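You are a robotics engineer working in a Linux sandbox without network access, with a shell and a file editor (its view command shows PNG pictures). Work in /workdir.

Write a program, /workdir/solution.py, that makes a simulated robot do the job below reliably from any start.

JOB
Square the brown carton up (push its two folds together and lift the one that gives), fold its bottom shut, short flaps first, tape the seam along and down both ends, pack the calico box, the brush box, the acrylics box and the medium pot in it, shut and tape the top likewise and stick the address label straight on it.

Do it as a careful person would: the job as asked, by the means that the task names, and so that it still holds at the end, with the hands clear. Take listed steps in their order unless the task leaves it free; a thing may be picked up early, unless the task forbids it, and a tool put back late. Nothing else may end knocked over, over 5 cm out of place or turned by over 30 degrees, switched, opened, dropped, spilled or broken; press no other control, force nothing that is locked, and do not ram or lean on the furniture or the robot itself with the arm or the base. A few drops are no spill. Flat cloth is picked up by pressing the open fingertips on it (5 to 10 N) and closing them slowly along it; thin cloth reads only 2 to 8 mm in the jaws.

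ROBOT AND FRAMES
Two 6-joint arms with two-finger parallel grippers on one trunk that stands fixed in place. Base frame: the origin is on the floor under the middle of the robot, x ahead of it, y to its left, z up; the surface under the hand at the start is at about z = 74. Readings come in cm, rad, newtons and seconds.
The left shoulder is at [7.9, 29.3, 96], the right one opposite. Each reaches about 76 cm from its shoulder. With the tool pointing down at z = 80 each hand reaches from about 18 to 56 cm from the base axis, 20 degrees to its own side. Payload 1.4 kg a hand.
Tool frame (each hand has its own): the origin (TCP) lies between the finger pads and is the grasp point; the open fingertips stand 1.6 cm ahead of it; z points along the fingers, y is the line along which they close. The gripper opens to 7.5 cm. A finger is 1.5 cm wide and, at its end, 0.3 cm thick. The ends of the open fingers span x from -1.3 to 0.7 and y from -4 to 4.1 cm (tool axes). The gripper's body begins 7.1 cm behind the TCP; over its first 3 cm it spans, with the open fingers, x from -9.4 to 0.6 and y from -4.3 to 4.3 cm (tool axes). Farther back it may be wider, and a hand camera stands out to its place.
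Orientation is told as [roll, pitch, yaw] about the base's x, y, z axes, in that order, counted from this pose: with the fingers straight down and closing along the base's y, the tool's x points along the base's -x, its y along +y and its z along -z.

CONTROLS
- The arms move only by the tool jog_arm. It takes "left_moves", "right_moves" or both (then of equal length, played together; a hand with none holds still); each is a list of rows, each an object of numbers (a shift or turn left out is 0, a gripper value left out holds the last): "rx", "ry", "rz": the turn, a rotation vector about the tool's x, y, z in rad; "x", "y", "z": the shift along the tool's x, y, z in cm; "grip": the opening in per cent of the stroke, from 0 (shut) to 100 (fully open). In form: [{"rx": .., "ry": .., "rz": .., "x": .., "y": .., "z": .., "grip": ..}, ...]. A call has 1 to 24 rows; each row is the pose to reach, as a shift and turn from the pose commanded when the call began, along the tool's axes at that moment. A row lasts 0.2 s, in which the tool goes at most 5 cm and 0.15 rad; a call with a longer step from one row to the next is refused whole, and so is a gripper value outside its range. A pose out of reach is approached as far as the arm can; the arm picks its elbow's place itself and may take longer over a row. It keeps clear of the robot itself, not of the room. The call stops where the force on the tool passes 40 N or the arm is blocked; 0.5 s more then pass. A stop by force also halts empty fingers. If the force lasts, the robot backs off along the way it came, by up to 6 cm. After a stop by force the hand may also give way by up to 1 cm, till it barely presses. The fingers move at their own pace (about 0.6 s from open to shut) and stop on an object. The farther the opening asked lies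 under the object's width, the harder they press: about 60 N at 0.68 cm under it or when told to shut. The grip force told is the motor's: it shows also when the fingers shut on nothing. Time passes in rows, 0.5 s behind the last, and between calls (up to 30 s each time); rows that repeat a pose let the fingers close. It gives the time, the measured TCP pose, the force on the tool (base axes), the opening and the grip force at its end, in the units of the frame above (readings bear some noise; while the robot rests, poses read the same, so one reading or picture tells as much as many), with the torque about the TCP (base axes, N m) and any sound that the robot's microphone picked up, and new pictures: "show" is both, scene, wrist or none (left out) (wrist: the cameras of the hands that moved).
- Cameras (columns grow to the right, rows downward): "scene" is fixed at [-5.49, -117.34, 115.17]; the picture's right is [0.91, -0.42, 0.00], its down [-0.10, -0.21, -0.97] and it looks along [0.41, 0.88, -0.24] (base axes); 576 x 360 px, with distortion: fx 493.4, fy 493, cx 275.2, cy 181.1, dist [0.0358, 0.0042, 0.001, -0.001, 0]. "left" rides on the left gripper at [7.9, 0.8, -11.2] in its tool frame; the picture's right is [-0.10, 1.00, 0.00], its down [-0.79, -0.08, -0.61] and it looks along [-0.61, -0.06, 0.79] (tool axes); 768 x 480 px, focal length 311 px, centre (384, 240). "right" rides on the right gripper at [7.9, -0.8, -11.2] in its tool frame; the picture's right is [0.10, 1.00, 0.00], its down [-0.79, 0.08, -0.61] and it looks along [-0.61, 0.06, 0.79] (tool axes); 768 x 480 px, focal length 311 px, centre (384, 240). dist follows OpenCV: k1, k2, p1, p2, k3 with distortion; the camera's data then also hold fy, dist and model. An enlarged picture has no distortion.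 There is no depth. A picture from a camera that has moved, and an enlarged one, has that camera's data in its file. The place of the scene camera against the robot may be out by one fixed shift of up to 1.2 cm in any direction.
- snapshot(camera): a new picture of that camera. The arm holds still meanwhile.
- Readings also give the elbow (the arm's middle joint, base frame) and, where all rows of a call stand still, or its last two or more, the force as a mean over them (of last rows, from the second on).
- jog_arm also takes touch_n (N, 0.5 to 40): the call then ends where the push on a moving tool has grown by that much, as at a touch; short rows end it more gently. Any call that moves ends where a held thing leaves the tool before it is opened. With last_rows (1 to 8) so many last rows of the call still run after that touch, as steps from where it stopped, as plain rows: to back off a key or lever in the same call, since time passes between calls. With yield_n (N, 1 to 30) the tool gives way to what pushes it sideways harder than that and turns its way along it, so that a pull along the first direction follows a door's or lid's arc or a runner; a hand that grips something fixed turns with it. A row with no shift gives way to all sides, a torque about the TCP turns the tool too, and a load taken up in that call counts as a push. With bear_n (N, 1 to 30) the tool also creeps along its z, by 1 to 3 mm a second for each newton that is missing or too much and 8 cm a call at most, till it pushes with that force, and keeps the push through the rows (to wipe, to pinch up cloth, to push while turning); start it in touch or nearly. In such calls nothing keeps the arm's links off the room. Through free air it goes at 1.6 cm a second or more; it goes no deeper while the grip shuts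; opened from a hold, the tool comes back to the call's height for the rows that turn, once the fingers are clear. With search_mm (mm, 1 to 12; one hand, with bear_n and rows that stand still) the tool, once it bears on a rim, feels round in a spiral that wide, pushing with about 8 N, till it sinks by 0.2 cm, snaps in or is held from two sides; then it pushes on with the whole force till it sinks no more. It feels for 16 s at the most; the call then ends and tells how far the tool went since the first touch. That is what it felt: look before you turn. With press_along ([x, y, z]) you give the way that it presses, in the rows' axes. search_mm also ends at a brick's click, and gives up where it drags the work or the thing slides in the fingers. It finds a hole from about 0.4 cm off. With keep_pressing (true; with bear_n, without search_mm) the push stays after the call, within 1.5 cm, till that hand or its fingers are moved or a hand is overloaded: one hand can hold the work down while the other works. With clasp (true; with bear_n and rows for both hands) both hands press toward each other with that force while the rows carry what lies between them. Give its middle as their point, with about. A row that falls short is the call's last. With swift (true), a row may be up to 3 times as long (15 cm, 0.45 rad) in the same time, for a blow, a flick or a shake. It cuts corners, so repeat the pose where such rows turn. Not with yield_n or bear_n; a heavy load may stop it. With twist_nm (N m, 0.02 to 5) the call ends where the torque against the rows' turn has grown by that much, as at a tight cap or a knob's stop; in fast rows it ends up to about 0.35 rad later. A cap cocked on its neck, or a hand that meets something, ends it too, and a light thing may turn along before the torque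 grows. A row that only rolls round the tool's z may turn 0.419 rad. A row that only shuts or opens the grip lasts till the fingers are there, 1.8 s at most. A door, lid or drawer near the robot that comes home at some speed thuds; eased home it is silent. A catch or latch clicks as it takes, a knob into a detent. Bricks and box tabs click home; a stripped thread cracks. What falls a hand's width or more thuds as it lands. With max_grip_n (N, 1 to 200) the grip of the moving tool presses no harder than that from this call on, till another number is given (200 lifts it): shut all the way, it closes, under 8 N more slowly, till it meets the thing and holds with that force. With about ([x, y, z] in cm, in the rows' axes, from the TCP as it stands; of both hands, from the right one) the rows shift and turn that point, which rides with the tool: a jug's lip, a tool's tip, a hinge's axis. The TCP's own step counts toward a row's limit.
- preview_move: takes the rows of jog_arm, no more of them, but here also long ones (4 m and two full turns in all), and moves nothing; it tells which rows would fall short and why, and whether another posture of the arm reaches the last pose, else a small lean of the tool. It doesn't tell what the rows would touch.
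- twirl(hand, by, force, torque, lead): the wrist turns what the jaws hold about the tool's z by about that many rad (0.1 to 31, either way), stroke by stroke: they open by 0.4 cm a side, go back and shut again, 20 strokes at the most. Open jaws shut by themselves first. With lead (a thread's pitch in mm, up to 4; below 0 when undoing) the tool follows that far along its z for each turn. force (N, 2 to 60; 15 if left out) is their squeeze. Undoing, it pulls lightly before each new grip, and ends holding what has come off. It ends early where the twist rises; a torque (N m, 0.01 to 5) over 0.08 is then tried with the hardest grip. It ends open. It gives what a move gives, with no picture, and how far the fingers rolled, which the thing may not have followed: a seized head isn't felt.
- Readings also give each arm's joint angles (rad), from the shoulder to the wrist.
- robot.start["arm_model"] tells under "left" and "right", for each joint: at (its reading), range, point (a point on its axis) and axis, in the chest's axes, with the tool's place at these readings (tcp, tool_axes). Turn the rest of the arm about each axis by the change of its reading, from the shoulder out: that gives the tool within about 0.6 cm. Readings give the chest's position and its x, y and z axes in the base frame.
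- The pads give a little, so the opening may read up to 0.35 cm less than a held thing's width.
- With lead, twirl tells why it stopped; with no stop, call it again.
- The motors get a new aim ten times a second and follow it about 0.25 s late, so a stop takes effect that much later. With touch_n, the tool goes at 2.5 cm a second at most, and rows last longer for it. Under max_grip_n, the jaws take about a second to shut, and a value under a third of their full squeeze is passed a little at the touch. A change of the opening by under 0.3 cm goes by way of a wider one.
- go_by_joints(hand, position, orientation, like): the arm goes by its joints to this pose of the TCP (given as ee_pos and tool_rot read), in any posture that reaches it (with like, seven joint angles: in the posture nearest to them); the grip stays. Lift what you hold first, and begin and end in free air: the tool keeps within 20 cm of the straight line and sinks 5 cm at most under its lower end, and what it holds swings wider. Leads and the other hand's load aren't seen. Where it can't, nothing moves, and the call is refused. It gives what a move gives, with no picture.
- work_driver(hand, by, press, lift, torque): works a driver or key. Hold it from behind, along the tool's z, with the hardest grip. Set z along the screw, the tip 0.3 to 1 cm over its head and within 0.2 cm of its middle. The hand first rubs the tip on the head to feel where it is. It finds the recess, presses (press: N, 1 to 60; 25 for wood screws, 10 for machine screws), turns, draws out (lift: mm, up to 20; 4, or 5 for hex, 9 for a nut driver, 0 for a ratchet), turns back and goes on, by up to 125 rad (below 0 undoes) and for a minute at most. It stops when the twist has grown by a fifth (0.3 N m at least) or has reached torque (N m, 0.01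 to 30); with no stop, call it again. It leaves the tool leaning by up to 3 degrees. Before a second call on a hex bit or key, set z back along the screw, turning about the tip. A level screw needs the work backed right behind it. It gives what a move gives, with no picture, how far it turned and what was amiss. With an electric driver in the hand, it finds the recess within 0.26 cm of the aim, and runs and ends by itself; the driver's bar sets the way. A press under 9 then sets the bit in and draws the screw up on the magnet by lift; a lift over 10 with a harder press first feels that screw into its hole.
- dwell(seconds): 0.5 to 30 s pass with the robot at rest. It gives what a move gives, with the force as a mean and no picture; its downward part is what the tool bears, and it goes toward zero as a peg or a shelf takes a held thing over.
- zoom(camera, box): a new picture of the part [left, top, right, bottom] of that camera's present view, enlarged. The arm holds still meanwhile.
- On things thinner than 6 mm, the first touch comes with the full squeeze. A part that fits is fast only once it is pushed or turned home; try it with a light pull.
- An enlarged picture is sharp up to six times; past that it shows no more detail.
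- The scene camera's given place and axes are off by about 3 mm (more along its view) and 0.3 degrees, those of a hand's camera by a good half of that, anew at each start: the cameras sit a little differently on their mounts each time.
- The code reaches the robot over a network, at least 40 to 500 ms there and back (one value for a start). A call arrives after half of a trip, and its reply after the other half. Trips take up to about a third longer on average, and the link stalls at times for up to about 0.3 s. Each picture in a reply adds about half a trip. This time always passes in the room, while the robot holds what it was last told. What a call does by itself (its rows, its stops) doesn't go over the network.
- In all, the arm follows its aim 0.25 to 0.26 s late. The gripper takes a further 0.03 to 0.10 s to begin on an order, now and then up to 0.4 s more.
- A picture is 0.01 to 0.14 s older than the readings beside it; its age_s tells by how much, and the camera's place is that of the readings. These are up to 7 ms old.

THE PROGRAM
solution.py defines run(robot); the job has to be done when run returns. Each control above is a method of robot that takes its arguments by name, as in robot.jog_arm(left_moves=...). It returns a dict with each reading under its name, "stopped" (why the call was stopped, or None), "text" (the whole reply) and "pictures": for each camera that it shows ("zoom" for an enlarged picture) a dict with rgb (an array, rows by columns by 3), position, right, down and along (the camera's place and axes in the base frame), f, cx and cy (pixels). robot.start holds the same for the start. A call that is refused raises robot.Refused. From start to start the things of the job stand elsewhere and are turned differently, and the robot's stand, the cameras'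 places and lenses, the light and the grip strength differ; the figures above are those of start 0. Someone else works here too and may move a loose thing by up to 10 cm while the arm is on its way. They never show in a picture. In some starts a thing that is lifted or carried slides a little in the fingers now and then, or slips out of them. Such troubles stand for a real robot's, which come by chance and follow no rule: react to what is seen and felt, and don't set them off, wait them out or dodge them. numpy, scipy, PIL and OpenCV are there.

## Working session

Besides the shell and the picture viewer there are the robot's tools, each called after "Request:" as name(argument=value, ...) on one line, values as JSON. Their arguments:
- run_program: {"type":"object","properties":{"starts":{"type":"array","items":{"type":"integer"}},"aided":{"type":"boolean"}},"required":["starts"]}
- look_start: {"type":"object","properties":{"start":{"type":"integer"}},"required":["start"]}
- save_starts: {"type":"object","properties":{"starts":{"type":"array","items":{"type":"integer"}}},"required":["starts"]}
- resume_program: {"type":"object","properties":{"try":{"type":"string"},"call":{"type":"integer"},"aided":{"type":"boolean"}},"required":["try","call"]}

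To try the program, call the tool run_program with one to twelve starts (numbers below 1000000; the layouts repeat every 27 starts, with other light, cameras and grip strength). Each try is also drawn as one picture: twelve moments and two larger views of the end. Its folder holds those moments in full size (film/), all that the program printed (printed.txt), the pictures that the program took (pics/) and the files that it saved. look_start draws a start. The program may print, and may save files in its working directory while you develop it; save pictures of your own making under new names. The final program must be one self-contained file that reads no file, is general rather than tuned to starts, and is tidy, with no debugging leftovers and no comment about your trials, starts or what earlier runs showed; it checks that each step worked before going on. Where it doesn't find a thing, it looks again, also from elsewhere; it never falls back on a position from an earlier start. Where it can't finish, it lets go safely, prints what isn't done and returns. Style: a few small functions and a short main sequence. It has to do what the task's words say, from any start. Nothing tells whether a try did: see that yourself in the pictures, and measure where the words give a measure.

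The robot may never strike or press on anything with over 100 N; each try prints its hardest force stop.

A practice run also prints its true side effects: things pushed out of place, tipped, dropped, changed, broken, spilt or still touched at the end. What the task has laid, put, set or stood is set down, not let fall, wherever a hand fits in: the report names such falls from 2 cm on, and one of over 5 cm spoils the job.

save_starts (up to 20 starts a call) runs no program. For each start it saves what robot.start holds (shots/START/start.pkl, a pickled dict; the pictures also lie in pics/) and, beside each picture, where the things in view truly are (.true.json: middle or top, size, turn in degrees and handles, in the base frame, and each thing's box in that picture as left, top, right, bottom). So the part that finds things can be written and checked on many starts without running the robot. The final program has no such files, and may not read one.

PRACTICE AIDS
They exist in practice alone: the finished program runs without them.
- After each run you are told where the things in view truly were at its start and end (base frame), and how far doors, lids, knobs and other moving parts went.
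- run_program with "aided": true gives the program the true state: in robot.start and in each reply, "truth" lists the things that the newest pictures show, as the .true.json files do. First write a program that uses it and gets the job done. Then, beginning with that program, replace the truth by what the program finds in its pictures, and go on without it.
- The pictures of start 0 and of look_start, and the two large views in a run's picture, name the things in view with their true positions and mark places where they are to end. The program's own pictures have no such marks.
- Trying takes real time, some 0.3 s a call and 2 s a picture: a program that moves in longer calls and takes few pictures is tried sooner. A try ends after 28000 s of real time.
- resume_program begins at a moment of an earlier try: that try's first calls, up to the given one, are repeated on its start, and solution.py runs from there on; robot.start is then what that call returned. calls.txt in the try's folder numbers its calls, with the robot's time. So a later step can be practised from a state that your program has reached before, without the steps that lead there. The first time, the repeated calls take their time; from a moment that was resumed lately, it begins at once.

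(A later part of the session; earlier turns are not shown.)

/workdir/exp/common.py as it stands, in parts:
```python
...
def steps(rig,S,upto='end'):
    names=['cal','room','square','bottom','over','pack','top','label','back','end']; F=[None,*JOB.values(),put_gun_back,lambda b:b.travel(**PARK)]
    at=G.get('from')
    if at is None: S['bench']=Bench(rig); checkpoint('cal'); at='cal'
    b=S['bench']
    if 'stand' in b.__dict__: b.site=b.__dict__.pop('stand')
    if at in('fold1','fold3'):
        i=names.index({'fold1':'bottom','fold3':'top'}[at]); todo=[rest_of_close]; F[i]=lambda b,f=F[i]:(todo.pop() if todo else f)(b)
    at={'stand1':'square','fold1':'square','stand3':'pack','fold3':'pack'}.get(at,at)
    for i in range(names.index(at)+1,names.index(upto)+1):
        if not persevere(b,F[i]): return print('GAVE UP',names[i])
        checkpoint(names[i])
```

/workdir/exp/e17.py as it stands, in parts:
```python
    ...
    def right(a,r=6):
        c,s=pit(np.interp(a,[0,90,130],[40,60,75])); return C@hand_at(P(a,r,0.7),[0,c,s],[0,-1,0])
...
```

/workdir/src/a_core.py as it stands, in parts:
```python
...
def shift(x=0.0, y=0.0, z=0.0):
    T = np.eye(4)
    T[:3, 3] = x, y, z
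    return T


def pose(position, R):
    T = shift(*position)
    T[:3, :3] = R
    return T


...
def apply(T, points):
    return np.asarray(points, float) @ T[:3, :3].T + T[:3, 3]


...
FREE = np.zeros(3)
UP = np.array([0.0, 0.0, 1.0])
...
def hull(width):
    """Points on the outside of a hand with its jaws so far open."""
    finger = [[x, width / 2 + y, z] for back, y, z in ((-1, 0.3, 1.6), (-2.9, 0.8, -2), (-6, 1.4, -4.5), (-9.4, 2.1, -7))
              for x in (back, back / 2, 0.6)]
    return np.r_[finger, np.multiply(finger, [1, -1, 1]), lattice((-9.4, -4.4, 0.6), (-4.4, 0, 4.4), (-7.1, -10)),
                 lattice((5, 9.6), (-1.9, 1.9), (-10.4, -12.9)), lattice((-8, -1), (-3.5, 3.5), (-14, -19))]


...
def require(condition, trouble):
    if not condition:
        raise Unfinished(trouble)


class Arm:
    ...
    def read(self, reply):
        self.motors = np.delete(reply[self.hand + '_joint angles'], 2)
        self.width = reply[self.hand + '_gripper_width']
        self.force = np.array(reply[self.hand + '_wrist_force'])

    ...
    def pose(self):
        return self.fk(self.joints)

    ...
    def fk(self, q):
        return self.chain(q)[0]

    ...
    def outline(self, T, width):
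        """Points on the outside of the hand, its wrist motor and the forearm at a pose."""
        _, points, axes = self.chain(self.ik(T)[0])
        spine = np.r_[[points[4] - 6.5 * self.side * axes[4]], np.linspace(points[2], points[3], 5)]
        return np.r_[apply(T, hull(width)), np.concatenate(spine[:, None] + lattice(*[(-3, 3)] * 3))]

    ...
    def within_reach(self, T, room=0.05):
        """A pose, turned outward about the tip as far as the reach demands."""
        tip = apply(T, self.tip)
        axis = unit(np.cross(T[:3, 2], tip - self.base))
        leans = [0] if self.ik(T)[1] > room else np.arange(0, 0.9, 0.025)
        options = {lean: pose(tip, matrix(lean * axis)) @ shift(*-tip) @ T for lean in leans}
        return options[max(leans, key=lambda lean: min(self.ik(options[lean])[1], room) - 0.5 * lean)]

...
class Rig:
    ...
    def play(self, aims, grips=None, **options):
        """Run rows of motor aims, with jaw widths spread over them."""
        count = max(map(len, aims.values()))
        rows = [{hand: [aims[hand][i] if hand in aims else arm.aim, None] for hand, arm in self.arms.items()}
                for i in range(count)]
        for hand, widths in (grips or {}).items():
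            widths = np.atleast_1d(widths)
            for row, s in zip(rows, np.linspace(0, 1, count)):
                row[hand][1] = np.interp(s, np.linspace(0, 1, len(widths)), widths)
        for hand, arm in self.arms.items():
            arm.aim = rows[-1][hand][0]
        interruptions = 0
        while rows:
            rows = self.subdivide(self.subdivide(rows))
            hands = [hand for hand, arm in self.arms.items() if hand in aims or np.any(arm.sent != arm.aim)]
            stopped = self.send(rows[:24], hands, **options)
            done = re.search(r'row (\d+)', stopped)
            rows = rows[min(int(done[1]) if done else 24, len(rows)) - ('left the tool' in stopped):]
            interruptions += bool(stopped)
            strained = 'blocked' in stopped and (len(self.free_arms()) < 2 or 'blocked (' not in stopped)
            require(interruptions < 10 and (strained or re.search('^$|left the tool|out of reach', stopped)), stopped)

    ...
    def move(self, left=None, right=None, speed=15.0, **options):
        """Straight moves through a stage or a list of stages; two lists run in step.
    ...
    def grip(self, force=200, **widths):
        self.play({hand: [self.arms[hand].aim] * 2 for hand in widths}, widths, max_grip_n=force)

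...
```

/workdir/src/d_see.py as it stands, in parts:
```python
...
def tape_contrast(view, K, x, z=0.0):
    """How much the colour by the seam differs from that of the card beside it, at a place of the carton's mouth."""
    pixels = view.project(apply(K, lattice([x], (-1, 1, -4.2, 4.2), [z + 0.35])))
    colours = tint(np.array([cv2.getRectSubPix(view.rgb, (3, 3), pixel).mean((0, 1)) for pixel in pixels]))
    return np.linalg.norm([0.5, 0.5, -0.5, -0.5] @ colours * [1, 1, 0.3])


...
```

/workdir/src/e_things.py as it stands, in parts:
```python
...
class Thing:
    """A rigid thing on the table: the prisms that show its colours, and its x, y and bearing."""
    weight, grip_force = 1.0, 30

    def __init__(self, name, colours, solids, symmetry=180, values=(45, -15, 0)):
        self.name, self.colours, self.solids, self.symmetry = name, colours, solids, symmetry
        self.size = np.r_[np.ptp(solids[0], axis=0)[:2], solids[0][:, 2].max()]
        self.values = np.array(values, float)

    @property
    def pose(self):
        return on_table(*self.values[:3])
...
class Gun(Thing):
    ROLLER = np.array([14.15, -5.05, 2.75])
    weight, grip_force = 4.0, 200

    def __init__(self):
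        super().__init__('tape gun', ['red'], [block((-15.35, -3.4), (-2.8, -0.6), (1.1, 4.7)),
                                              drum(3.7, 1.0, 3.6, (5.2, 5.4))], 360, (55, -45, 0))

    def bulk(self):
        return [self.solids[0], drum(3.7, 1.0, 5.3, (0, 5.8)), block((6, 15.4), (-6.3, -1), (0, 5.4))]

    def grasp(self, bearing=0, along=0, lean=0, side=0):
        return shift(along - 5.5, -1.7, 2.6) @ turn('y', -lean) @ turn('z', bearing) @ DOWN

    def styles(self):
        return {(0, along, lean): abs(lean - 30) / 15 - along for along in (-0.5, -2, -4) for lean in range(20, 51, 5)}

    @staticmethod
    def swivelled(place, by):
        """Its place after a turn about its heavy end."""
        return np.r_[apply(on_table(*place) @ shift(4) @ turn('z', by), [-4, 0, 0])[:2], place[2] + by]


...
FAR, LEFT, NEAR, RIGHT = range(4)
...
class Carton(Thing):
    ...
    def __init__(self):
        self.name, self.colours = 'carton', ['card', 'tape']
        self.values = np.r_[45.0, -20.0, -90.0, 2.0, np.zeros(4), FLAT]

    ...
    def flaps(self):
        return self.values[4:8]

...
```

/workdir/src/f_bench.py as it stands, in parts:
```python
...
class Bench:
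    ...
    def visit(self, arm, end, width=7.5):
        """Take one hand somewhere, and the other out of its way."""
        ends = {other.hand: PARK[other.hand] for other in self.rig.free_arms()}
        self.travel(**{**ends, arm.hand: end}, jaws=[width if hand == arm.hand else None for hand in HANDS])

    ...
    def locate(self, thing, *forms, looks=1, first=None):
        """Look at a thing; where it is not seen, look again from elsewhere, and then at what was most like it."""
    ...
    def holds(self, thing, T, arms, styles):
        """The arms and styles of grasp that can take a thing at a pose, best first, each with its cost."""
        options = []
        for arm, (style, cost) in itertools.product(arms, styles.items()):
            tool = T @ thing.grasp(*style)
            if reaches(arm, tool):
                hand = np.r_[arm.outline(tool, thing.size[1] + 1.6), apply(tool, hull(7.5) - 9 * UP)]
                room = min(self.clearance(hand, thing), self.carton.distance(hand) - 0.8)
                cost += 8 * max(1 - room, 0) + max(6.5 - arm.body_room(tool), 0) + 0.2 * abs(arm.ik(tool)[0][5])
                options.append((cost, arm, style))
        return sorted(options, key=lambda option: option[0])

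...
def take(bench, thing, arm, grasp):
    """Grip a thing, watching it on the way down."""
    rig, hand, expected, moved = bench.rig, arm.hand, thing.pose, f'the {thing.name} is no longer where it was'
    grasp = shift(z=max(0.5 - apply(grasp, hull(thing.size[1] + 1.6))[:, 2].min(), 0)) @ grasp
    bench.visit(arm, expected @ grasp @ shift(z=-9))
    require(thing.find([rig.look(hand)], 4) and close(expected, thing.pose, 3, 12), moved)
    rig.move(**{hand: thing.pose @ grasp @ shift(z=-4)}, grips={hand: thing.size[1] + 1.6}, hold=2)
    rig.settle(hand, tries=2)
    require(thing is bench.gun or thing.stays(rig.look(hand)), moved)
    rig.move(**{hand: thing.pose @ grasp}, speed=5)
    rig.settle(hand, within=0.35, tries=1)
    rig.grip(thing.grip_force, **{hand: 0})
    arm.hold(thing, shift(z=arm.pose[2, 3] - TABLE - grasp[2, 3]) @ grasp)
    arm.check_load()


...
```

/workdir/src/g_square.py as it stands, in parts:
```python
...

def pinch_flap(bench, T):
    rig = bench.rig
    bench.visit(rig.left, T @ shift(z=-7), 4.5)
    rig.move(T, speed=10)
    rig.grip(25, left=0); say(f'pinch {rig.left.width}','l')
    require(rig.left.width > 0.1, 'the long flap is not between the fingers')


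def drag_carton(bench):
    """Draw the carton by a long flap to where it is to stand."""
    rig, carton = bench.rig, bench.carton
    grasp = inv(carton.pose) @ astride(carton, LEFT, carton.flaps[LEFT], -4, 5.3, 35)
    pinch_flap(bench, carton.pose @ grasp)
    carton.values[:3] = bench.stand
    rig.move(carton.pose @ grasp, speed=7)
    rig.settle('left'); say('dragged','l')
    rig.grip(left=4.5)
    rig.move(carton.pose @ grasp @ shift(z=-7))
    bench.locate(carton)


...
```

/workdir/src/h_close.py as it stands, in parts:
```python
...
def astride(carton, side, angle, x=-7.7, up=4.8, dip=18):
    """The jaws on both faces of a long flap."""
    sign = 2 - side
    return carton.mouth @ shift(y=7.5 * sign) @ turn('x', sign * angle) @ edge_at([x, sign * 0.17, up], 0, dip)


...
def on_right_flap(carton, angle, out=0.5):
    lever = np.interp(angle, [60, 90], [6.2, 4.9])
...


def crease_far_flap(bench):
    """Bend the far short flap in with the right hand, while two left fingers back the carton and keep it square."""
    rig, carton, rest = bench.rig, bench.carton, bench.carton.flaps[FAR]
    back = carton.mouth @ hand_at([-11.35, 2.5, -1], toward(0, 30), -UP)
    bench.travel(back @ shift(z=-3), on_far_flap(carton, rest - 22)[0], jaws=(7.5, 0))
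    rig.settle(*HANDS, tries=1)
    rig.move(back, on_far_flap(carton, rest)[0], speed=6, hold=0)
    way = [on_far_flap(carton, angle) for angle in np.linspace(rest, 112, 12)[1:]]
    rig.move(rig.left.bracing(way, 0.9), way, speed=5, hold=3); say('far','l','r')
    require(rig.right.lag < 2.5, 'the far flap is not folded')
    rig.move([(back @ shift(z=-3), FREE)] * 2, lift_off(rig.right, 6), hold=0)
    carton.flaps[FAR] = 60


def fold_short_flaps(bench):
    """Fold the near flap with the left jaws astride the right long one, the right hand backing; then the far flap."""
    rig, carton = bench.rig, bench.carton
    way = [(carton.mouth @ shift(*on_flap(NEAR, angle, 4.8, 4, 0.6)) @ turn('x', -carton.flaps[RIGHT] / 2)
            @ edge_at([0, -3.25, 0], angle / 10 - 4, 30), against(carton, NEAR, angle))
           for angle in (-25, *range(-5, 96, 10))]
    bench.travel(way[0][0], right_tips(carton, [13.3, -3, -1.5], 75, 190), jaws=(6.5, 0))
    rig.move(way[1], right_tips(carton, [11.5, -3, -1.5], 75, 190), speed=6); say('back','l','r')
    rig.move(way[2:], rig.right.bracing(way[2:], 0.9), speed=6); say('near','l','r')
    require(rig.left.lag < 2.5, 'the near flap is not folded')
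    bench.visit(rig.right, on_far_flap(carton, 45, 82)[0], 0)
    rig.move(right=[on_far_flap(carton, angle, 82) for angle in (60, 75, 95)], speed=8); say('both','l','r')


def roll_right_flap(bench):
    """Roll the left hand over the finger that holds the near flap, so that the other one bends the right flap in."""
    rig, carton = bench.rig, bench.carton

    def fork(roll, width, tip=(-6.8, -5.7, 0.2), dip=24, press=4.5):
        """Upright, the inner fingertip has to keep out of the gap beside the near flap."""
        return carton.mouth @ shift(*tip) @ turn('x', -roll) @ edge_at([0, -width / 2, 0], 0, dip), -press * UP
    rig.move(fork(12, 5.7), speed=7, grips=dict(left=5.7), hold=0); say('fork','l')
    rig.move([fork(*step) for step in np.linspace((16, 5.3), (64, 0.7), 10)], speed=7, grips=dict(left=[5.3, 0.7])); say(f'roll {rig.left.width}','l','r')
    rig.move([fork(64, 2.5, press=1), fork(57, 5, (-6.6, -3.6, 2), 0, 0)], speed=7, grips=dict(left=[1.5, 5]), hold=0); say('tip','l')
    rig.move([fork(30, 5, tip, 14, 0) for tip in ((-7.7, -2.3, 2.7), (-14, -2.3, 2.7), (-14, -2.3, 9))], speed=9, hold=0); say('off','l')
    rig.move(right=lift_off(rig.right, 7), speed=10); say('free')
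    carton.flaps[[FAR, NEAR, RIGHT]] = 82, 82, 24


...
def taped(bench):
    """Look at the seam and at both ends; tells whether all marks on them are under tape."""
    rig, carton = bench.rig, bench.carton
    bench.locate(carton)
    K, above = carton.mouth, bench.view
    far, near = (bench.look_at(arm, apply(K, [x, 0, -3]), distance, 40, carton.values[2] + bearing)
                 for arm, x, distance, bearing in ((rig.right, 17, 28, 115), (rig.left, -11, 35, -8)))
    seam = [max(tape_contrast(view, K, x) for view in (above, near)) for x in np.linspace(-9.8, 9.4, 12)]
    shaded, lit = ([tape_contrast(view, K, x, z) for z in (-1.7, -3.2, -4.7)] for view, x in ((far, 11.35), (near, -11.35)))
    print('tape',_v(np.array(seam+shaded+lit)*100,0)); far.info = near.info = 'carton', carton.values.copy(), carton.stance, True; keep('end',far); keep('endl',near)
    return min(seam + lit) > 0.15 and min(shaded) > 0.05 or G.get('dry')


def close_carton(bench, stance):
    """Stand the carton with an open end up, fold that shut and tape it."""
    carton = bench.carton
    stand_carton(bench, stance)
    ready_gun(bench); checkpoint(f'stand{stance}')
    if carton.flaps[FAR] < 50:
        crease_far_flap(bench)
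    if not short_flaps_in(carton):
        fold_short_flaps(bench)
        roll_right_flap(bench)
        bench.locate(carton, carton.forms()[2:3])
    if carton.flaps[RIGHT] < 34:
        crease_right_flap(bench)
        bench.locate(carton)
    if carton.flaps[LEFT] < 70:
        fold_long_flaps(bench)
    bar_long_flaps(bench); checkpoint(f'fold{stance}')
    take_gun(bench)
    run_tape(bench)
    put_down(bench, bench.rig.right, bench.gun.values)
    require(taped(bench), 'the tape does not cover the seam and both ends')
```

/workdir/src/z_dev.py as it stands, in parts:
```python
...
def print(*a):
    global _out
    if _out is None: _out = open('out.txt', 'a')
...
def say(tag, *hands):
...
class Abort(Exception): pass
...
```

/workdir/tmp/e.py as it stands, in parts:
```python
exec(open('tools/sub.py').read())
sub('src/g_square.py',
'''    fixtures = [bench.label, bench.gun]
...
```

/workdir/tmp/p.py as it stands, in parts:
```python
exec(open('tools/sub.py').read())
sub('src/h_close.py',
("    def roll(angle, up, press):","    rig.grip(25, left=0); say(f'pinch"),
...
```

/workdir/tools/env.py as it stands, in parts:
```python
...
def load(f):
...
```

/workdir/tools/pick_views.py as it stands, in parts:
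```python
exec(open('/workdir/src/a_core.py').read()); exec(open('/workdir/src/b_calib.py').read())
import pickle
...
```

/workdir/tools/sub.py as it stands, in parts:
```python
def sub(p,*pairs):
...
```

```bash
cd /workdir && ls runs | grep '^111' ; grep -n "checkpoint\|Mishap" runs/111_start88*/out.txt runs/111_start98*/out.txt
```

```text
111_start104
111_start107
111_start81
111_start82
111_start83
111_start84
111_start85
111_start88
111_start89
111_start93
111_start98
111_start99
runs/111_start88/out.txt:1:== checkpoint cal at call 21, 32 s, real 62
runs/111_start88/out.txt:6:== checkpoint room at call 39, 78 s, real 112
runs/111_start88/out.txt:13:== checkpoint square at call 68, 176 s, real 216
runs/111_start88/out.txt:20:== checkpoint stand1 at call 96, 245 s, real 271
runs/111_start88/out.txt:36:Mishap: the right flap springs open again.
runs/111_start88/out.txt:58:== checkpoint fold1 at call 173, 449 s, real 447
runs/111_start88/out.txt:103:== checkpoint bottom at call 233, 580 s, real 607
runs/111_start88/out.txt:115:== checkpoint over at call 266, 670 s, real 684
runs/111_start88/out.txt:159:== checkpoint pack at call 386, 884 s, real 894
runs/111_start88/out.txt:161:== checkpoint stand3 at call 388, 888 s, real 898
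runs/111_start88/out.txt:163:Mishap: the far flap is not folded.
runs/111_start88/out.txt:168:Mishap: the far flap is not folded.
runs/111_start88/out.txt:173:Mishap: the far flap is not folded.
runs/111_start88/out.txt:178:Mishap: the far flap is not folded.
runs/111_start88/out.txt:186:Mishap: the far flap is not folded.
runs/111_start88/out.txt:191:Mishap: the far flap is not folded.
runs/111_start98/out.txt:1:== checkpoint cal at call 21, 33 s, real 72
runs/111_start98/out.txt:6:== checkpoint room at call 38, 81 s, real 123
runs/111_start98/out.txt:9:Mishap: stopped in row 12 (left hand): the force on the tool passed its limit at 40 N (the readings are from after the stop); the commanded pose is now the measured one.
runs/111_start98/out.txt:14:Mishap: stopped in row 12 (left hand): the force on the tool passed its limit at 40 N (the readings are from after the stop); the commanded pose is now the measured one.
runs/111_start98/out.txt:19:Mishap: stopped in row 12 (left hand): the force on the tool passed its limit at 40 N (the readings are from after the stop); the commanded pose is now the measured one.
runs/111_start98/out.txt:24:Mishap: stopped in row 12 (left hand): the force on the tool passed its limit at 40 N (the readings are from after the stop); the commanded pose is now the measured one.
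runs/111_start98/out.txt:33:== checkpoint square at call 127, 354 s, real 370
runs/111_start98/out.txt:40:== checkpoint stand1 at call 155, 425 s, real 418
runs/111_start98/out.txt:56:Mishap: the right flap springs open again.
runs/111_start98/out.txt:78:== checkpoint fold1 at call 234, 637 s, real 619
runs/111_start98/out.txt:117:== checkpoint bottom at call 291, 770 s, real 775
runs/111_start98/out.txt:126:== checkpoint over at call 313, 833 s, real 828
runs/111_start98/out.txt:173:== checkpoint pack at call 455, 1094 s, real 1079
runs/111_start98/out.txt:175:== checkpoint stand3 at call 457, 1098 s, real 1083
runs/111_start98/out.txt:177:Mishap: the far flap is not folded.
runs/111_start98/out.txt:182:Mishap: the far flap is not folded.
runs/111_start98/out.txt:190:Mishap: the far flap is not folded.
runs/111_start98/out.txt:195:Mishap: the far flap is not folded.
runs/111_start98/out.txt:200:Mishap: the far flap is not folded.
```

```bash
cd /workdir && sed -n '18,58p;159,172p' runs/111_start88/out.txt | cut -c1-170; echo; sed -n '38,60p;173,186p' runs/111_start98/out.txt | cut -c1-170
```

```text
[83] find tape g  s0.92 66.8,-56.7,6.5  err .8,-.1,-.5 
[96] find tape g  s0.86 55.9,-50.3,43.6  err .1,-.1,.6 
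== checkpoint stand1 at call 96, 245 s, real 271
[100] far l d-.1,.1,-.2 F-1,0,1 r d.1,0,-.1 F-0,-0,-3 | C-.2,-.3 y-0 W90 F 118 0 1 0
[103] back l d-.1,-.1,-.1 F0,0,-0 r d-.1,-.2,-.6 F0,0,1 | C-.2,-.1 y-0 W88 F 62 0 1 0
[104] near l d.0,.1,-.1 F2,-0,-5 r d.2,0,-.7 F-0,-1,2 | C.0,0 y0 W88 F 62 ? 94 0
[106] both l d.0,.2,-.1 F2,-0,-6 r d-.4,-.2,-.7 F0,-0,-2 | C.0,0 y0 W88 F 101 0 94 0
[107] fork l d-.3,1.4,-1.2 F3,-2,-5 | C.0,0 y0 W88 F 101 0 108 0
[108] roll 0.74 l d-.2,-.1,.1 F-4,2,-1 r d-.2,-.2,-.7 F0,-0,-2 | C.2,1.0 y-6 W92 F 105 0 90 54
[109] tip l d-.2,-.7,-.6 F-2,2,1 | C.2,1.1 y-7 W92 F 100 0 76 22
[110] off l d.1,-.2,.4 F-1,0,-1 | C.2,1.1 y-7 
[111] free | C.2,1.2 y-7 W92 F 88 0 76 21
[113] find carton  s0.94 47.0,-14.3,-47.2,92.7 91,3,82,21 err .2,-.3,.7,.3 92 F 88 0 76 21
[116] pinch 0.29 l d.1,-.2,-.1 F-5,1,2 | C-.4,.1 y0 W92 F 88 0 76 22
[117] 77 l d.5,.6,4.1 F0,-1,-7 r d-.1,0,.0 F0,0,-0 | C.5,1.4 y-12 t94  W93 F 88 -1 79 29
[119] open l d.3,-.2,.9 F-2,1,1 | C.1,-1.4 y-12 W91 F 86 -1 79 22
[120] off l d.2,-.8,.8 F-3,2,-0 | C.1,-1.4 y-12 
[122] find carton  s0.87 45.1,-16.4,-54.0,91.5 89,2,81,22 err .3,-.3,.5,.1 91 F 86 -1 79 22
Mishap: the right flap springs open again.
   at [122] close_carton>fold_long_flaps
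[130] find carton  s0.89 44.9,-16.5,-55.0,91.4 84,0,76,23 err .1,-.4,-.6,.0 91 F 86 -1 79 22
[133] pinch 0.29 l d.2,.1,-.1 F-1,-0,1 | C-.4,.1 y1 W91 F 86 0 79 22
[135] dragged l d.1,.1,.0 F-2,0,1 | C-.6,.1 y1 W91 F 86 -0 79 22
[139] find carton  s0.87 45.5,-14.7,-41.0,91.5 88,2,79,22 err .3,-.2,0,.2 91 F 86 -0 79 22
[141] find tape g  s0.84 55.7,-50.2,42.3  err -.1,.0,-.7 
[144] pinch 0.29 l d-.1,-.2,-.1 F1,-0,-0 | C-.2,.1 y-0 W91 F 86 -0 79 21
[145] 77 l d0,.1,-.3 F0,-0,-4 r d-.1,-.1,.0 F-0,0,0 | C.4,1.2 y-3 W92 F 89 -0 88 77
[147] open l d0,-.2,-.1 F-2,1,1 | C-.3,-.2 y-3 W91 F 87 -0 84 37
[148] off l d.1,-.7,.7 F-4,2,0 | C-.3,-.2 y-3 
[150] find carton  s0.94 45.6,-15.3,-44.8,91.3 90,2,86,36 err .3,-.4,.4,.0 91 F 87 -0 84 37
[153] pinch 0.29 l d-.1,.0,-.2 F-1,-0,1 | C-.4,.1 y0 W91 F 87 2 84 36
[156] first l d.0,-.3,-.3 F-2,-0,-4 r d-.1,1.4,-.2 F0,-2,-6 | C-.4,0 y0 W91 F 90 3 90 90
[157] 77 l d-.1,0,.0 F0,0,-2 r d0,1.2,-.2 F0,-1,-6 | C-.4,-.3 y0 W91 F 90 77 90 90
[159] open l d0,.1,.0 F-0,-0,-0 | C-.4,-.3 y0 W91 F 90 38 90 90
[160] off l d.2,.3,.7 F4,-1,-3 | C-.4,-.3 y0 
[165] find carton  s0.88 45.1,-15.9,-44.6,91.6 90,37,92,93 err .1,-.6,.1,.4 91 F 90 38 90 90
   tip 5.3,-.7,.2
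[168] 90 l d.2,0,.2 F-0,0,-7 r d.0,1.0,-.2 F0,-1,-7 | C-.5,.3 y-0 W91 F 90 88 90 90
[173] find carton  s0.83 45.0,-15.6,-44.5,90.3 100,93,99,93 err .0,-.3,.1,-.9 91 F 90 88 90 90
   tip 1.2,-2.4,.3
== checkpoint fold1 at call 173, 449 s, real 447
== checkpoint pack at call 386, 884 s, real 894
[388] find tape g  s0.86 55.9,-50.1,42.4  err .3,-.1,-.6 
== checkpoint stand3 at call 388, 888 s, real 898
[392] far l d.2,-.1,.4 F-0,0,-0 r d7.1,.8,3.0 F-6,2,-8 | C-.2,.5 y-0 W91 F 3 -1 -1 3
Mishap: the far flap is not folded.
   at [392] close_carton>crease_far_flap
[400] find carton  s0.89 45.9,-17.6,-45.0,89.6 3,1,-1,4 err -.3,-.4,0,-.4 91 F 2 -1 -1 3
[402] find tape g  s0.85 55.7,-50.4,43.4  err .1,-.4,.4 
[406] far l d-.6,.4,-.7 F-0,0,1 r d6.5,.4,2.6 F-5,3,-9 | C-.7,.5 y0 W91 F 3 -1 -1 ?
Mishap: the far flap is not folded.
   at [406] close_carton>crease_far_flap
[414] find carton  s0.87 45.4,-17.2,-46.0,89.7 2,1,-0,4 err -.2,-.3,0,-.3 91 F 2 -1 -1 3
[416] find tape g  s0.85 55.7,-50.3,43.8  err .1,-.3,.8 
[420] far l d0,.0,-.2 F-1,1,1 r d7.0,1.2,3.6 F-6,2,-9 | C-.3,.5 y1 W91 F 3 -1 -1 3

[142] find tape g  s0.73 68.4,-54.6,19.8  err -1.4,-.5,-.2 
[155] find tape g  s0.88 59.2,-48.2,43.1  err -.1,.4,1.1 
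== checkpoint stand1 at call 155, 425 s, real 418
[159] far l d-.1,0,-.2 F1,-0,1 r d.1,-.1,0 F0,-1,-3 | C.0,-.8 y-1 W89 F 116 0 1 0
[162] back l d-.1,.3,-.7 F1,-0,1 r d-.2,.1,-.6 F0,-0,2 | C.1,-.2 y0 W87 F 62 0 2 0
[163] near l d.1,.7,.0 F3,-1,-5 r d.3,.4,-.6 F-0,-1,3 | C.2,-.1 y1 W88 F 62 ? 94 0
[165] both l d.1,.8,-.1 F2,-1,-5 r d-.5,-.1,-1.3 F0,-1,0 | C.3,-.2 y1 W88 F 109 0 96 -0
[166] fork l d-.2,2.2,-1.5 F3,-3,-4 | C.3,-.3 y1 W88 F 109 0 108 -0
[167] roll 0.72 l d-.2,.4,0 F-3,1,0 r d0,.5,-1.2 F-0,-1,0 | C.4,1.4 y-7 W92 F 110 0 91 52
[168] tip l d-.2,-.3,-.6 F-4,2,2 | C.6,1.6 y-9 W92 F 106 0 75 20
[169] off l d.6,.5,.7 F-4,0,1 | C.6,1.5 y-9 W92 F 106 -0 75 20
[170] free | C.6,1.6 y-9 W92 F 88 -0 75 20
[172] find carton  s0.93 47.4,-13.3,-47.2,92.3 77,0,69,20 err .1,.2,.5,-.1 92 F 88 -0 75 20
[175] pinch 0.3 l d.3,.5,0 F-3,-0,2 | C-.2,.6 y1 
[176] 77 l d.6,1.1,4.3 F-0,-1,-6 r d.0,-.2,-.1 F-0,-0,1 | C.8,1.9 y-12 t94  W93 F 88 -1 77 25
[178] open l d.8,.8,1.2 F-3,-0,2 | C.6,-1.2 y-10 W92 F 88 -1 77 22
[179] off l d.6,-.1,.3 F-3,0,2 | C.2,-1.1 y-11 
[181] find carton  s0.86 45.4,-15.8,-52.6,92.2 88,-0,74,23 err .3,.2,.4,-.1 92 F 88 -1 77 22
Mishap: the right flap springs open again.
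   at [181] close_carton>fold_long_flaps
[189] find carton  s0.80 45.1,-16.0,-53.3,92.5 88,0,76,22 err 0,.0,-.3,.2 92 F 88 -1 77 22
[192] pinch 0.3 l d-.2,.7,-.3 F2,-0,0 | C.2,.7 y2 W92 F 88 1 77 22
[196] dragged l d-.1,-.2,-.2 F2,-1,0 | C.2,-.6 y0 W92 F 88 -0 77 21
== checkpoint pack at call 455, 1094 s, real 1079
[457] find tape g  s0.81 59.6,-47.9,44.4  err 0,.3,2.4 
== checkpoint stand3 at call 457, 1098 s, real 1083
[461] far l d-.4,-.1,-.3 F6,-0,-3 r d6.9,1.1,3.4 F-6,2,-9 | C-.2,-.3 y1 W92 F 3 -1 -1 4
Mishap: the far flap is not folded.
   at [461] close_carton>crease_far_flap
[469] find carton  s0.89 46.3,-14.5,-44.0,87.9 3,2,-0,3 err -.1,.4,1.0,-2.1 92 F 2 -1 -1 4
[471] find tape g  s0.83 59.5,-48.3,43.5  err -.1,-.1,1.5 
[475] far l d-.3,-.4,-.3 F5,0,-2 r d7.0,1.3,3.5 F-6,1,-9 | C0,-.1 y1 
Mishap: the far flap is not folded.
   at [475] close_carton>crease_far_flap
[483] find carton  s0.91 45.4,-14.4,-45.6,88.6 2,1,-0,4 err -.3,.3,.4,-1.4 92 F 2 -1 -1 4
[486] pinch 0.28 l d-.2,.8,-.3 F2,-1,-0 | C.6,.6 y1 W92 F 2 1 -1 4
[490] dragged l d-.2,.5,-.2 F5,-2,-2 | C.5,.3 y0 
```

```bash
cd /workdir && grep -h "\] roll \|\] free \|\] fork " runs/111_start*/out.txt | cut -c1-150 | grep -v fork | head -48
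```

```text
[109] roll 0.7 l d0,.2,.2 F-2,0,-2 r d-.5,-.1,-1.5 F0,-1,1 | C.5,1.7 y-2 W91 F 108 -0 91 55
[112] free | C.9,2.1 y-3 W91 F 86 -0 80 24
[393] roll 0.66 l d-.7,-.9,.0 F-1,1,-2 r d-.8,-.3,-.9 F1,-0,-1 | C-.1,.9 y-3 W90 F 100 -1 92 55
[396] free | C.1,1.1 y-4 W90 F 83 -1 83 24
[106] roll 0.68 l d.1,.4,.3 F-3,0,-1 r d.1,.5,-.9 F-0,-1,-1 |  W92 F 109 0 90 53
[109] free |  W91 F 86 0 80 23
[394] roll 0.65 l d-.3,-.8,.1 F-2,2,-1 r d.1,.3,-.9 F-0,-1,-1 | C.3,.9 y-3 W90 F 103 -1 94 55
[397] free | C.5,1.0 y-4 W90 F 82 -1 84 23
[106] roll 0.72 l d-.1,.2,.3 F-5,1,-0 r d-.3,.4,.5 F0,-0,-5 | C0,1.5 y-6 W92 F 91 0 91 52
[109] free | C.1,1.3 y-6 W92 F 88 0 78 23
[389] roll 0.72 l d-.7,-.8,.1 F-0,1,-2 r d-.2,.0,-.2 F0,-0,-3 | C-.1,1.0 y-3 W91 F 98 -1 92 56
[392] free | C.2,1.1 y-4 W91 F 80 -1 86 24
[117] roll 0.67 l d.1,.4,.3 F-2,-0,-3 r d-.3,0,-.4 F-0,-0,-2 | C.3,1.5 y-6 W92 F 114 -0 90 54
[120] free | C.4,1.5 y-5 W90 F 85 -0 83 26
[73] roll 0.7 l d-.4,-.3,.1 F-2,1,-3 r d-.4,-.1,-.9 F0,-1,-1 | C.2,1.2 y-3 W92 F 110 0 91 56
[76] free | C.5,1.7 y-6 W92 F 88 0 78 24
[378] roll 0.63 l d-.8,-.6,-.2 F-1,1,-2 r d-.6,-.2,-.7 F0,-0,-2 | C.1,1.1 y-2 W92 F 100 -0 92 56
[381] free | C.4,1.2 y-2 W92 F 79 -0 87 24
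[106] roll 0.7 l d.2,.4,.5 F-4,0,-2 r d-.4,-.3,-1.3 F0,-1,-0 | C.3,1.2 y-7 W92 F 115 0 100 54
[109] free | C.9,1.1 y-6 W90 F 82 0 84 23
[403] roll 0.65 l d-.3,-.9,.1 F-2,2,-1 r d-.4,-.5,-.7 F0,0,-3 | C.1,.6 y-2 W88 F 98 -1 92 57
[406] free | C.3,.9 y-2 W88 F 86 -1 80 24
[111] roll 0.67 l d-.2,.1,.1 F-3,1,-2 r d0,.3,-1.1 F-0,-1,-0 | C.7,1.2 y-6 W92 F 111 0 96 54
[114] free | C.9,1.1 y-7 W92 F 87 0 80 25
[407] roll 0.74 l d-.6,-.9,.1 F-1,1,-3 r d-.3,-.1,-1.1 F-0,-1,0 | C.3,1.1 y-2 W92 F 109 -1 93 56
[410] free | C.5,1.0 y-2 W92 F 80 -1 87 26
[108] roll 0.74 l d-.2,-.1,.1 F-4,2,-1 r d-.2,-.2,-.7 F0,-0,-2 | C.2,1.0 y-6 W92 F 105 0 90 54
[111] free | C.2,1.2 y-7 W92 F 88 0 76 21
[90] roll 0.69 l d-.2,.0,.1 F-1,0,-0 r d-.1,0,-.7 F0,-0,-2 | C.2,1.3 y-7 W92 F 108 0 98 54
[93] free | C.3,1.3 y-9 W92 F 88 0 77 22
[366] roll 0.69 l d-.6,-.4,-.1 F1,-0,-3 r d-.1,-.3,.1 F-0,-0,-3 | C.2,1.5 y-0 W92 F 93 -1 91 57
[369] free | C.4,1.6 y-0 W92 F 79 -1 88 26
[83] roll 0.66 l d-.2,.1,.1 F-2,0,-1 r d-.3,.1,-.5 F0,-0,-2 | C.5,1.6 y-6 W92 F 99 0 90 52
[86] free | C.6,1.5 y-8 W92 F 88 0 77 22
[351] roll 0.66 l d-.7,-1.1,-.2 F-0,2,-2 r d-.3,-.3,-1.0 F0,-1,-1 | C.2,1.1 y-1 W91 F 102 0 90 57
[354] free | C.5,1.3 y-1 W91 F 81 0 86 25
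[167] roll 0.72 l d-.2,.4,0 F-3,1,0 r d0,.5,-1.2 F-0,-1,0 | C.4,1.4 y-7 W92 F 110 0 91 52
[170] free | C.6,1.6 y-9 W92 F 88 -0 75 20
[88] roll 0.65 l d0,.2,.4 F-4,1,-2 r d-.4,-.3,-.9 F0,-0,-2 | C.2,1.5 y-4 W92 F 108 0 100 55
[91] free | C.6,1.5 y-4 W91 F 85 0 81 24
```

```bash
cd /workdir && cat tools/sub.py && cat > tmp/e1.py <<'E'
exec(open('tools/sub.py').read())
sub('src/a_core.py',
 "interruptions += bool(stopped)\n", "interruptions += bool(stopped) + 3 * ('force' in stopped)\n",
 "'^$|left the tool|out of reach'", "'^$|left the tool|out of reach|force'")
sub('src/e_things.py',
 "    weight, grip_force = 1.0, 30\n", "    weight, grip_force, slack = 1.0, 30, 1.6\n",
 "    weight, grip_force = 4.0, 200\n", "    weight, grip_force, slack = 4.0, 200, 3.6\n",
 "        self.name, self.colours = 'carton', ['card', 'tape']\n", "        self.name, self.colours, self.jammed = 'carton', ['card', 'tape'], False\n")
sub('src/f_bench.py',
 "arm.outline(tool, thing.size[1] + 1.6)", "arm.outline(tool, thing.size[1] + thing.slack)",
 "    grasp = shift(z=max(0.5 - apply(grasp, hull(thing.size[1] + 1.6))[:, 2].min(), 0)) @ grasp\n    bench.visit(arm, expected @ grasp @ shift(z=-9))\n",
 "    width = thing.size[1] + thing.slack\n    grasp = shift(z=max(0.5 - apply(grasp, hull(width))[:, 2].min(), 0)) @ grasp\n    bench.visit(arm, arm.within_reach(expected @ grasp @ shift(z=-9), 0.2))\n",
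 "grips={hand: thing.size[1] + 1.6}", "grips={hand: width}")
sub('src/h_close.py',
 "def crease_far_flap(bench):\n", '''def splay_long_flaps(bench):
    """Bend both long flaps a little outward, so that the short ones pass between them."""
    rig, carton, outward = bench.rig, bench.carton, 2.5 * bench.carton.pose[:3, 1]
    left = [astride(carton, LEFT, angle, *HIGH_UP) for angle in (carton.flaps[LEFT], -10, -3)]
    inside, outside = (on_right_flap(carton, angle, -0.3)[0] for angle in (carton.flaps[RIGHT] + 22, -13))
    pinch_flap(bench, left[0])
    rig.move((left[0], -4 * UP), hold=0)
    bench.visit(rig.right, inside, 0); say('inside','l','r')
    rig.move((left[1], outward - 4 * UP), (outside, -outward), speed=4, hold=3); say('splay','l','r')
    rig.move((left[2], FREE), (inside, FREE), speed=5); say('back','l','r')
    carton.jammed = False
    release_flap(bench)


def check_folded(bench, arm):
    bench.carton.jammed = arm.lag > 2.5
    require(not bench.carton.jammed, 'a short flap does not fold')


def crease_far_flap(bench):
''',
 "    require(rig.right.lag < 2.5, 'the far flap is not folded')\n", "    check_folded(bench, rig.right)\n",
 "    require(rig.left.lag < 2.5, 'the near flap is not folded')\n", "    check_folded(bench, rig.left)\n",
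 "np.linspace((16, 5.3), (64, 0.7), 10)], speed=7, grips=dict(left=[5.3, 0.7]))", "np.linspace((16, 5.3), (64, 0.2), 10)], speed=7, grips=dict(left=[5.3, 0.2]))",
 "    if carton.flaps[FAR] < 50:\n", "    if carton.jammed:\n        splay_long_flaps(bench)\n    if carton.flaps[FAR] < 50:\n",
 "    shaded, lit = ([tape_contrast(view, K, x, z) for z in (-1.7, -3.2, -4.7)] for view, x in ((far, 11.35), (near, -11.35)))\n",
 "    shaded = [tape_contrast(far, K, 11.35, z) for z in (-1.7, -3.2)]\n    lit = [tape_contrast(near, K, -11.35, z) for z in (-1.7, -3.2, -4.7)]\n")
sub('src/g_square.py',
 "def pinch_flap(bench, T):\n", "HIGH_UP = -4, 5.3, 35   # a hold on a long flap that passes over the upright near flap\n\n\ndef pinch_flap(bench, T):\n",
 "def drag_carton(bench):\n", '''def release_flap(bench):
    rig = bench.rig
    rig.grip(left=4.5)
    rig.move(rig.left.fk(rig.left.goal) @ shift(z=-7))
    bench.locate(bench.carton)


def drag_carton(bench):
''',
 "carton.flaps[LEFT], -4, 5.3, 35)", "carton.flaps[LEFT], *HIGH_UP)",
 "    rig.grip(left=4.5)\n    rig.move(carton.pose @ grasp @ shift(z=-7))\n    bench.locate(carton)\n", "    release_flap(bench)\n")
E
python3 tmp/e1.py && cat > exp/fold.py <<'E'
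def experiment(rig,S):
    global take_gun
    def take_gun(b): raise Abort()
    steps(rig,S,'top')
E
./mk exp/fold.py 'runs/111_start[89]8/ck_stand[13].pkl' nodry
```

```text
def sub(p,*pairs):
    p='/workdir/'+p; s=open(p).read()
    for a,b in zip(pairs[::2],pairs[1::2]):
        if isinstance(a,tuple): i=s.index(a[0]); j=s.index(a[1],i) if a[1] else len(s); s=s[:i]+b+s[j:]; continue
        assert s.count(a)==1,(p,a,s.count(a)); s=s.replace(a,b)
    open(p,'w').write(s)
14:45:40
```

```bash
cd /workdir && sed -i "s/^    if 'stand' in b.__dict__: b.site=b.__dict__.pop('stand')/&\n    b.carton.__dict__.setdefault('jammed',False)/" exp/common.py && ./mk exp/fold.py 'runs/111_start[89]8/ck_stand[13].pkl' nodry
```

```text
14:49:40
```

Request:
resume_program(try="111_start88", call=96, aided=true)

```text
start 88: the program ran to its end; ended at 379 s after 51 calls; force stops 0; side effects: kit carton front bottom is still touched; kit carton back bottom is still touched; picture: runs/112_start88/film.png
truly, at the start (base frame, cm): brown carton middle [50.8, -22.6, 74.2], turned -79.0 degrees; calico box middle [43.7, -3.3, 75.8], turned 31.0 degrees; brown carton inside top [46.6, -23.4, 81.8], turned -79.0 degrees; brush box middle [35.1, 4.4, 75.0], turned 37.0 degrees; acrylics box middle [34.3, 23.1, 75.7], turned -121.0 degrees; medium pot middle [54.6, 20.7, 75.9], turned -112.0 degrees; address label middle [59.9, 8.4, 81.5], turned -77.0 degrees; brown carton left bottom flap middle [42.0, -20.7, 74.8], turned to 0.0 degrees (shut 90.0, open 0.0); brown carton front bottom flap middle [42.3, -24.2, 74.2], turned to 0.0 degrees (shut 90.0, open 0.0); brown carton left wall middle [50.1, -19.1, 74.8], turned to 2.0 degrees (shut 90.0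, open 0.0); brown carton back bottom flap middle [45.2, -38.9, 75.1], turned to 0.0 degrees (shut 90.0, open 0.0); brown carton right bottom flap middle [46.3, -42.3, 74.4], turned to -0.0 degrees (shut 90.0, open 0.0); brown carton back wall middle [53.7, -37.3, 75.1], turned to 178.0 degrees (shut 90.0, open 0.0); brown carton left top flap middle [58.2, -17.5, 74.8], turned to 0.0 degrees (shut 90.0, open 0.0); brown carton front top flap middle [59.2, -20.9, 74.2], turned to 0.0 degrees (shut 90.0, open 0.0); brown carton right wall middle [54.4, -40.7, 74.4], turned to 2.0 degrees (shut 90.0, open 0.0)
truly, at the end (base frame, cm): brown carton middle [40.4, -21.1, 86.4], turned -42.0 degrees; calico box middle [31.4, 11.5, 75.8], turned 30.0 degrees; brown carton inside top [45.5, -15.4, 90.6], turned -42.0 degrees; brush box middle [35.1, 4.4, 75.0], turned 37.0 degrees; acrylics box middle [34.3, 23.1, 75.7], turned -121.0 degrees; address label middle [59.9, 8.4, 81.5], turned -77.0 degrees; brown carton front bottom flap middle [42.9, -18.3, 91.2], turned to 90.1 degrees (shut 90.0, open 0.0); brown carton back bottom flap middle [47.7, -12.2, 91.4], turned to 87.7 degrees (shut 90.0, open 0.0); brown carton right bottom flap middle [50.7, -20.3, 90.8], turned to 89.8 degrees (shut 90.0, open 0.0); brown carton left bottom flap middle [39.9, -10.2, 90.8], turned to 89.8 degrees (shut 90.0, open 0.0); brown carton back wall middle [50.2, -9.3, 86.4], turned to 87.9 degrees (shut 90.0, open 0.0); brown carton right wall middle [53.6, -22.7, 86.4], turned to 92.1 degrees (shut 90.0, open 0.0); brown carton left wall middle [37.0, -7.7, 86.4], turned to 92.1 degrees (shut 90.0, open 0.0); brown carton front top flap middle [40.5, -20.9, 77.8], turned to 3.7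 degrees (shut 90.0, open 0.0); brown carton back top flap middle [50.3, -9.3, 77.8], turned to -1.0 degrees (shut 90.0, open 0.0); brown carton right top flap middle [53.6, -22.7, 78.1], turned to 0.0 degrees (shut 90.0, open 0.0)
truly, parts that move: brown carton left bottom flap turns from 90 (shut) to 0 (open) degrees: 0 at the start, 0 to 107.2 on the way, 89.8 at the end; brown carton front bottom flap turns from 90 (shut) to 0 (open) degrees: 0 at the start, 0 to 90.1 on the way, 90.1 at the end; brown carton left wall turns from 90 (shut) to 0 (open) degrees: 2 at the start, 2 to 135 on the way, 92.1 at the end; brown carton back bottom flap turns from 90 (shut) to 0 (open) degrees: 0 at the start, -1.3 to 87.7 on the way, 87.7 at the end; brown carton right bottom flap turns from 90 (shut) to 0 (open) degrees: -0 at the start, -0 to 116.6 on the way, 89.8 at the end; brown carton back wall turns from 90 (shut) to 0 (open) degrees: 178 at the start, 45 to 178 on the way, 87.9 at the end; brown carton left top flap turns from 90 (shut) to 0 (open) degrees: 0 at the start, 0 to 0 on the way, 0 at the end; brown carton front top flap turns from 90 (shut) to 0 (open) degrees: 0 at the start, -0.2 to 3.7 on the way, 3.7 at the end
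```

```bash
cd /workdir && cut -c1-170 runs/112_start88/out.txt; cat > tools/t_part.py <<'E'
import pickle,sys
L=pickle.load(open(f'/workdir/runs/{sys.argv[1]}/log.pkl','rb'))
o=[]
for n,k,r in L:
    for t in r.get('truth',[]):
        if sys.argv[2] in t['name'] and (not o or abs(o[-1][1]-t['now'])>.25): o.append((n,t['now']))
print(sys.argv[1],' '.join(f'{n}:{v:.1f}' for n,v in o[:int(sys.argv[3]) if len(sys.argv)>3 else 99]))
E
python3 tools/t_part.py 112_start88 'front top flap'; for s in 88 98 81 83 89 93; do python3 tools/t_part.py 111_start$s 'front top flap' 14; done
```

```text
[98] find tape g  s0.82 55.8,-50.1,42.1  err 0,.1,-.9 
== checkpoint stand1 at call 98, 248 s, real 3
[102] far l d.2,.1,.1 F-1,0,1 r d-.1,0,-.2 F0,-1,-3 | C-.1,-.2 y-0 W89 F 117 0 1 0
[105] back l d0,-.1,-.2 F0,-0,-1 r d.0,-.1,-.6 F0,-0,2 | C0,.2 y1 W87 F 62 0 1 0
[106] near l d.0,.1,.1 F2,-0,-6 r d.2,.2,-.7 F-0,-1,2 | C.1,.3 y1 W88 F 62 ? 93 0
[108] both l d.0,.1,.0 F2,-0,-6 r d-.3,-.2,-.9 F0,-1,-2 | C.1,.3 y1 W88 F 102 0 94 0
[109] fork l d-.3,1.2,-1.2 F4,-2,-6 | C.1,.3 y2 W88 F 102 0 107 0
[110] roll 0.4 l d-.2,-.3,.1 F-4,2,-2 r d-.4,-.3,-.9 F0,-0,-2 | C0,1.2 y-4 W92 F 108 0 103 58
[111] tip l d-.2,-.5,-.5 F-2,2,1 | C.1,1.3 y-5 W92 F 101 0 78 25
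[112] off l d.3,-.2,.8 F-2,0,-1 | C.1,1.3 y-5 W92 F 102 0 78 25
[113] free | C.2,1.4 y-5 W92 F 88 0 78 25
[115] find carton  s0.93 46.9,-14.0,-45.0,92.5 91,3,85,25 err .0,-.2,.8,.1 92 F 88 0 78 25
[118] pinch 0.29 l d.1,-.3,-.1 F-2,1,1 | C-.2,-.1 y0 
[119] 77 l d0,.0,-.2 F0,-0,-4 r d.0,-.2,.1 F0,0,-0 | C.2,1.0 y-1 W92 F 89 -1 88 77
[121] open l d-.1,-.2,-.2 F-2,1,1 | C-.3,.1 y-1 W92 F 88 -1 83 36
[122] off l d.3,-.5,.9 F-5,2,1 | C-.3,.1 y-1 
[124] find carton  s0.92 45.8,-15.1,-42.8,92.0 92,1,88,36 err .3,-.3,.4,.1 92 F 88 -1 83 36
[127] pinch 0.29 l d.2,-.4,0 F-3,0,1 | C-.5,-.2 y-0 W92 F 88 1 83 36
[130] first l d.3,-.2,.1 F-4,-0,-4 r d.5,.7,.6 F-0,-1,-10 | C-.3,.2 y1 W92 F 90 1 89 82
[131] 77 l d.2,-.2,.1 F-1,0,-2 r d.4,.3,.2 F-0,-1,-8 | C-.3,-.2 y1 W92 F 90 76 89 87
[133] open l d.1,-.2,.0 F-0,0,-0 | C-.4,-.2 y1 W92 F 90 37 89 88
[134] off l d.1,.1,.8 F6,-0,-4 | C-.4,-.2 y1 W92 F 90 37 90 88
[139] find carton  s0.85 45.6,-15.7,-42.1,92.7 90,36,92,90 err .2,-.7,0,.3 92 F 90 37 90 89
   tip 5.6,-1.8,.3
[142] 90 l d.1,-.1,.2 F-1,0,-8 r d.4,.0,-.1 F-1,-0,-7 | C-.6,.2 y0 W92 F 90 88 90 90
[147] find carton  s0.81 45.3,-15.5,-41.9,91.1 99,92,96,93 err 0,-.3,.2,-1.0 92 F 90 88 90 90
   tip 1.1,-2.4,.3
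== checkpoint fold1 at call 147, 379 s, real 114
EXC Abort() experiment:2112 > steps:2107 > persevere:1898 > <lambda>:1885 > close_carton:1738 > take_gun:2111
end 147 calls 379 s real 114 cpu 7
112_start88 97:1.7 105:1.0 114:-0.2 119:1.2 130:0.9 132:2.6 142:3.6
111_start88 1:0.0 75:1.7 103:1.0 112:-0.0 117:1.1 118:1.4 144:1.0 145:0.4 156:1.4 158:3.2 167:3.5 168:4.1 186:3.8 220:1.1
111_start98 1:0.0 134:0.7 171:-0.2 176:1.3 199:1.0 205:0.5 206:4.3 207:1.3 217:1.8 219:4.6 220:4.2 229:5.5 240:5.2 277:0.6
111_start81 1:0.0 74:1.8 101:0.9 110:0.0 115:2.0 116:1.4 128:2.1 138:3.9 194:1.4 224:1.0 281:-0.7 336:-1.1 407:1.0 411:77.8
111_start83 1:0.0 56:0.8 77:-0.4 82:1.2 93:3.0 95:4.4 103:4.7 105:6.8 161:1.4 182:0.1 235:-0.3 395:1.2 399:77.4 400:40.4
111_start89 1:0.0 57:1.9 85:0.8 96:0.0 99:1.0 110:1.4 112:4.0 121:5.4 138:5.1 173:1.2 193:0.6 259:-1.3 383:0.7 387:77.1
111_start93 1:0.0 32:0.3 50:1.8 77:0.8 87:0.3 92:1.1 104:1.6 106:4.4 115:5.5 167:1.5 229:1.2 299:0.4 370:3.4 374:73.4
```

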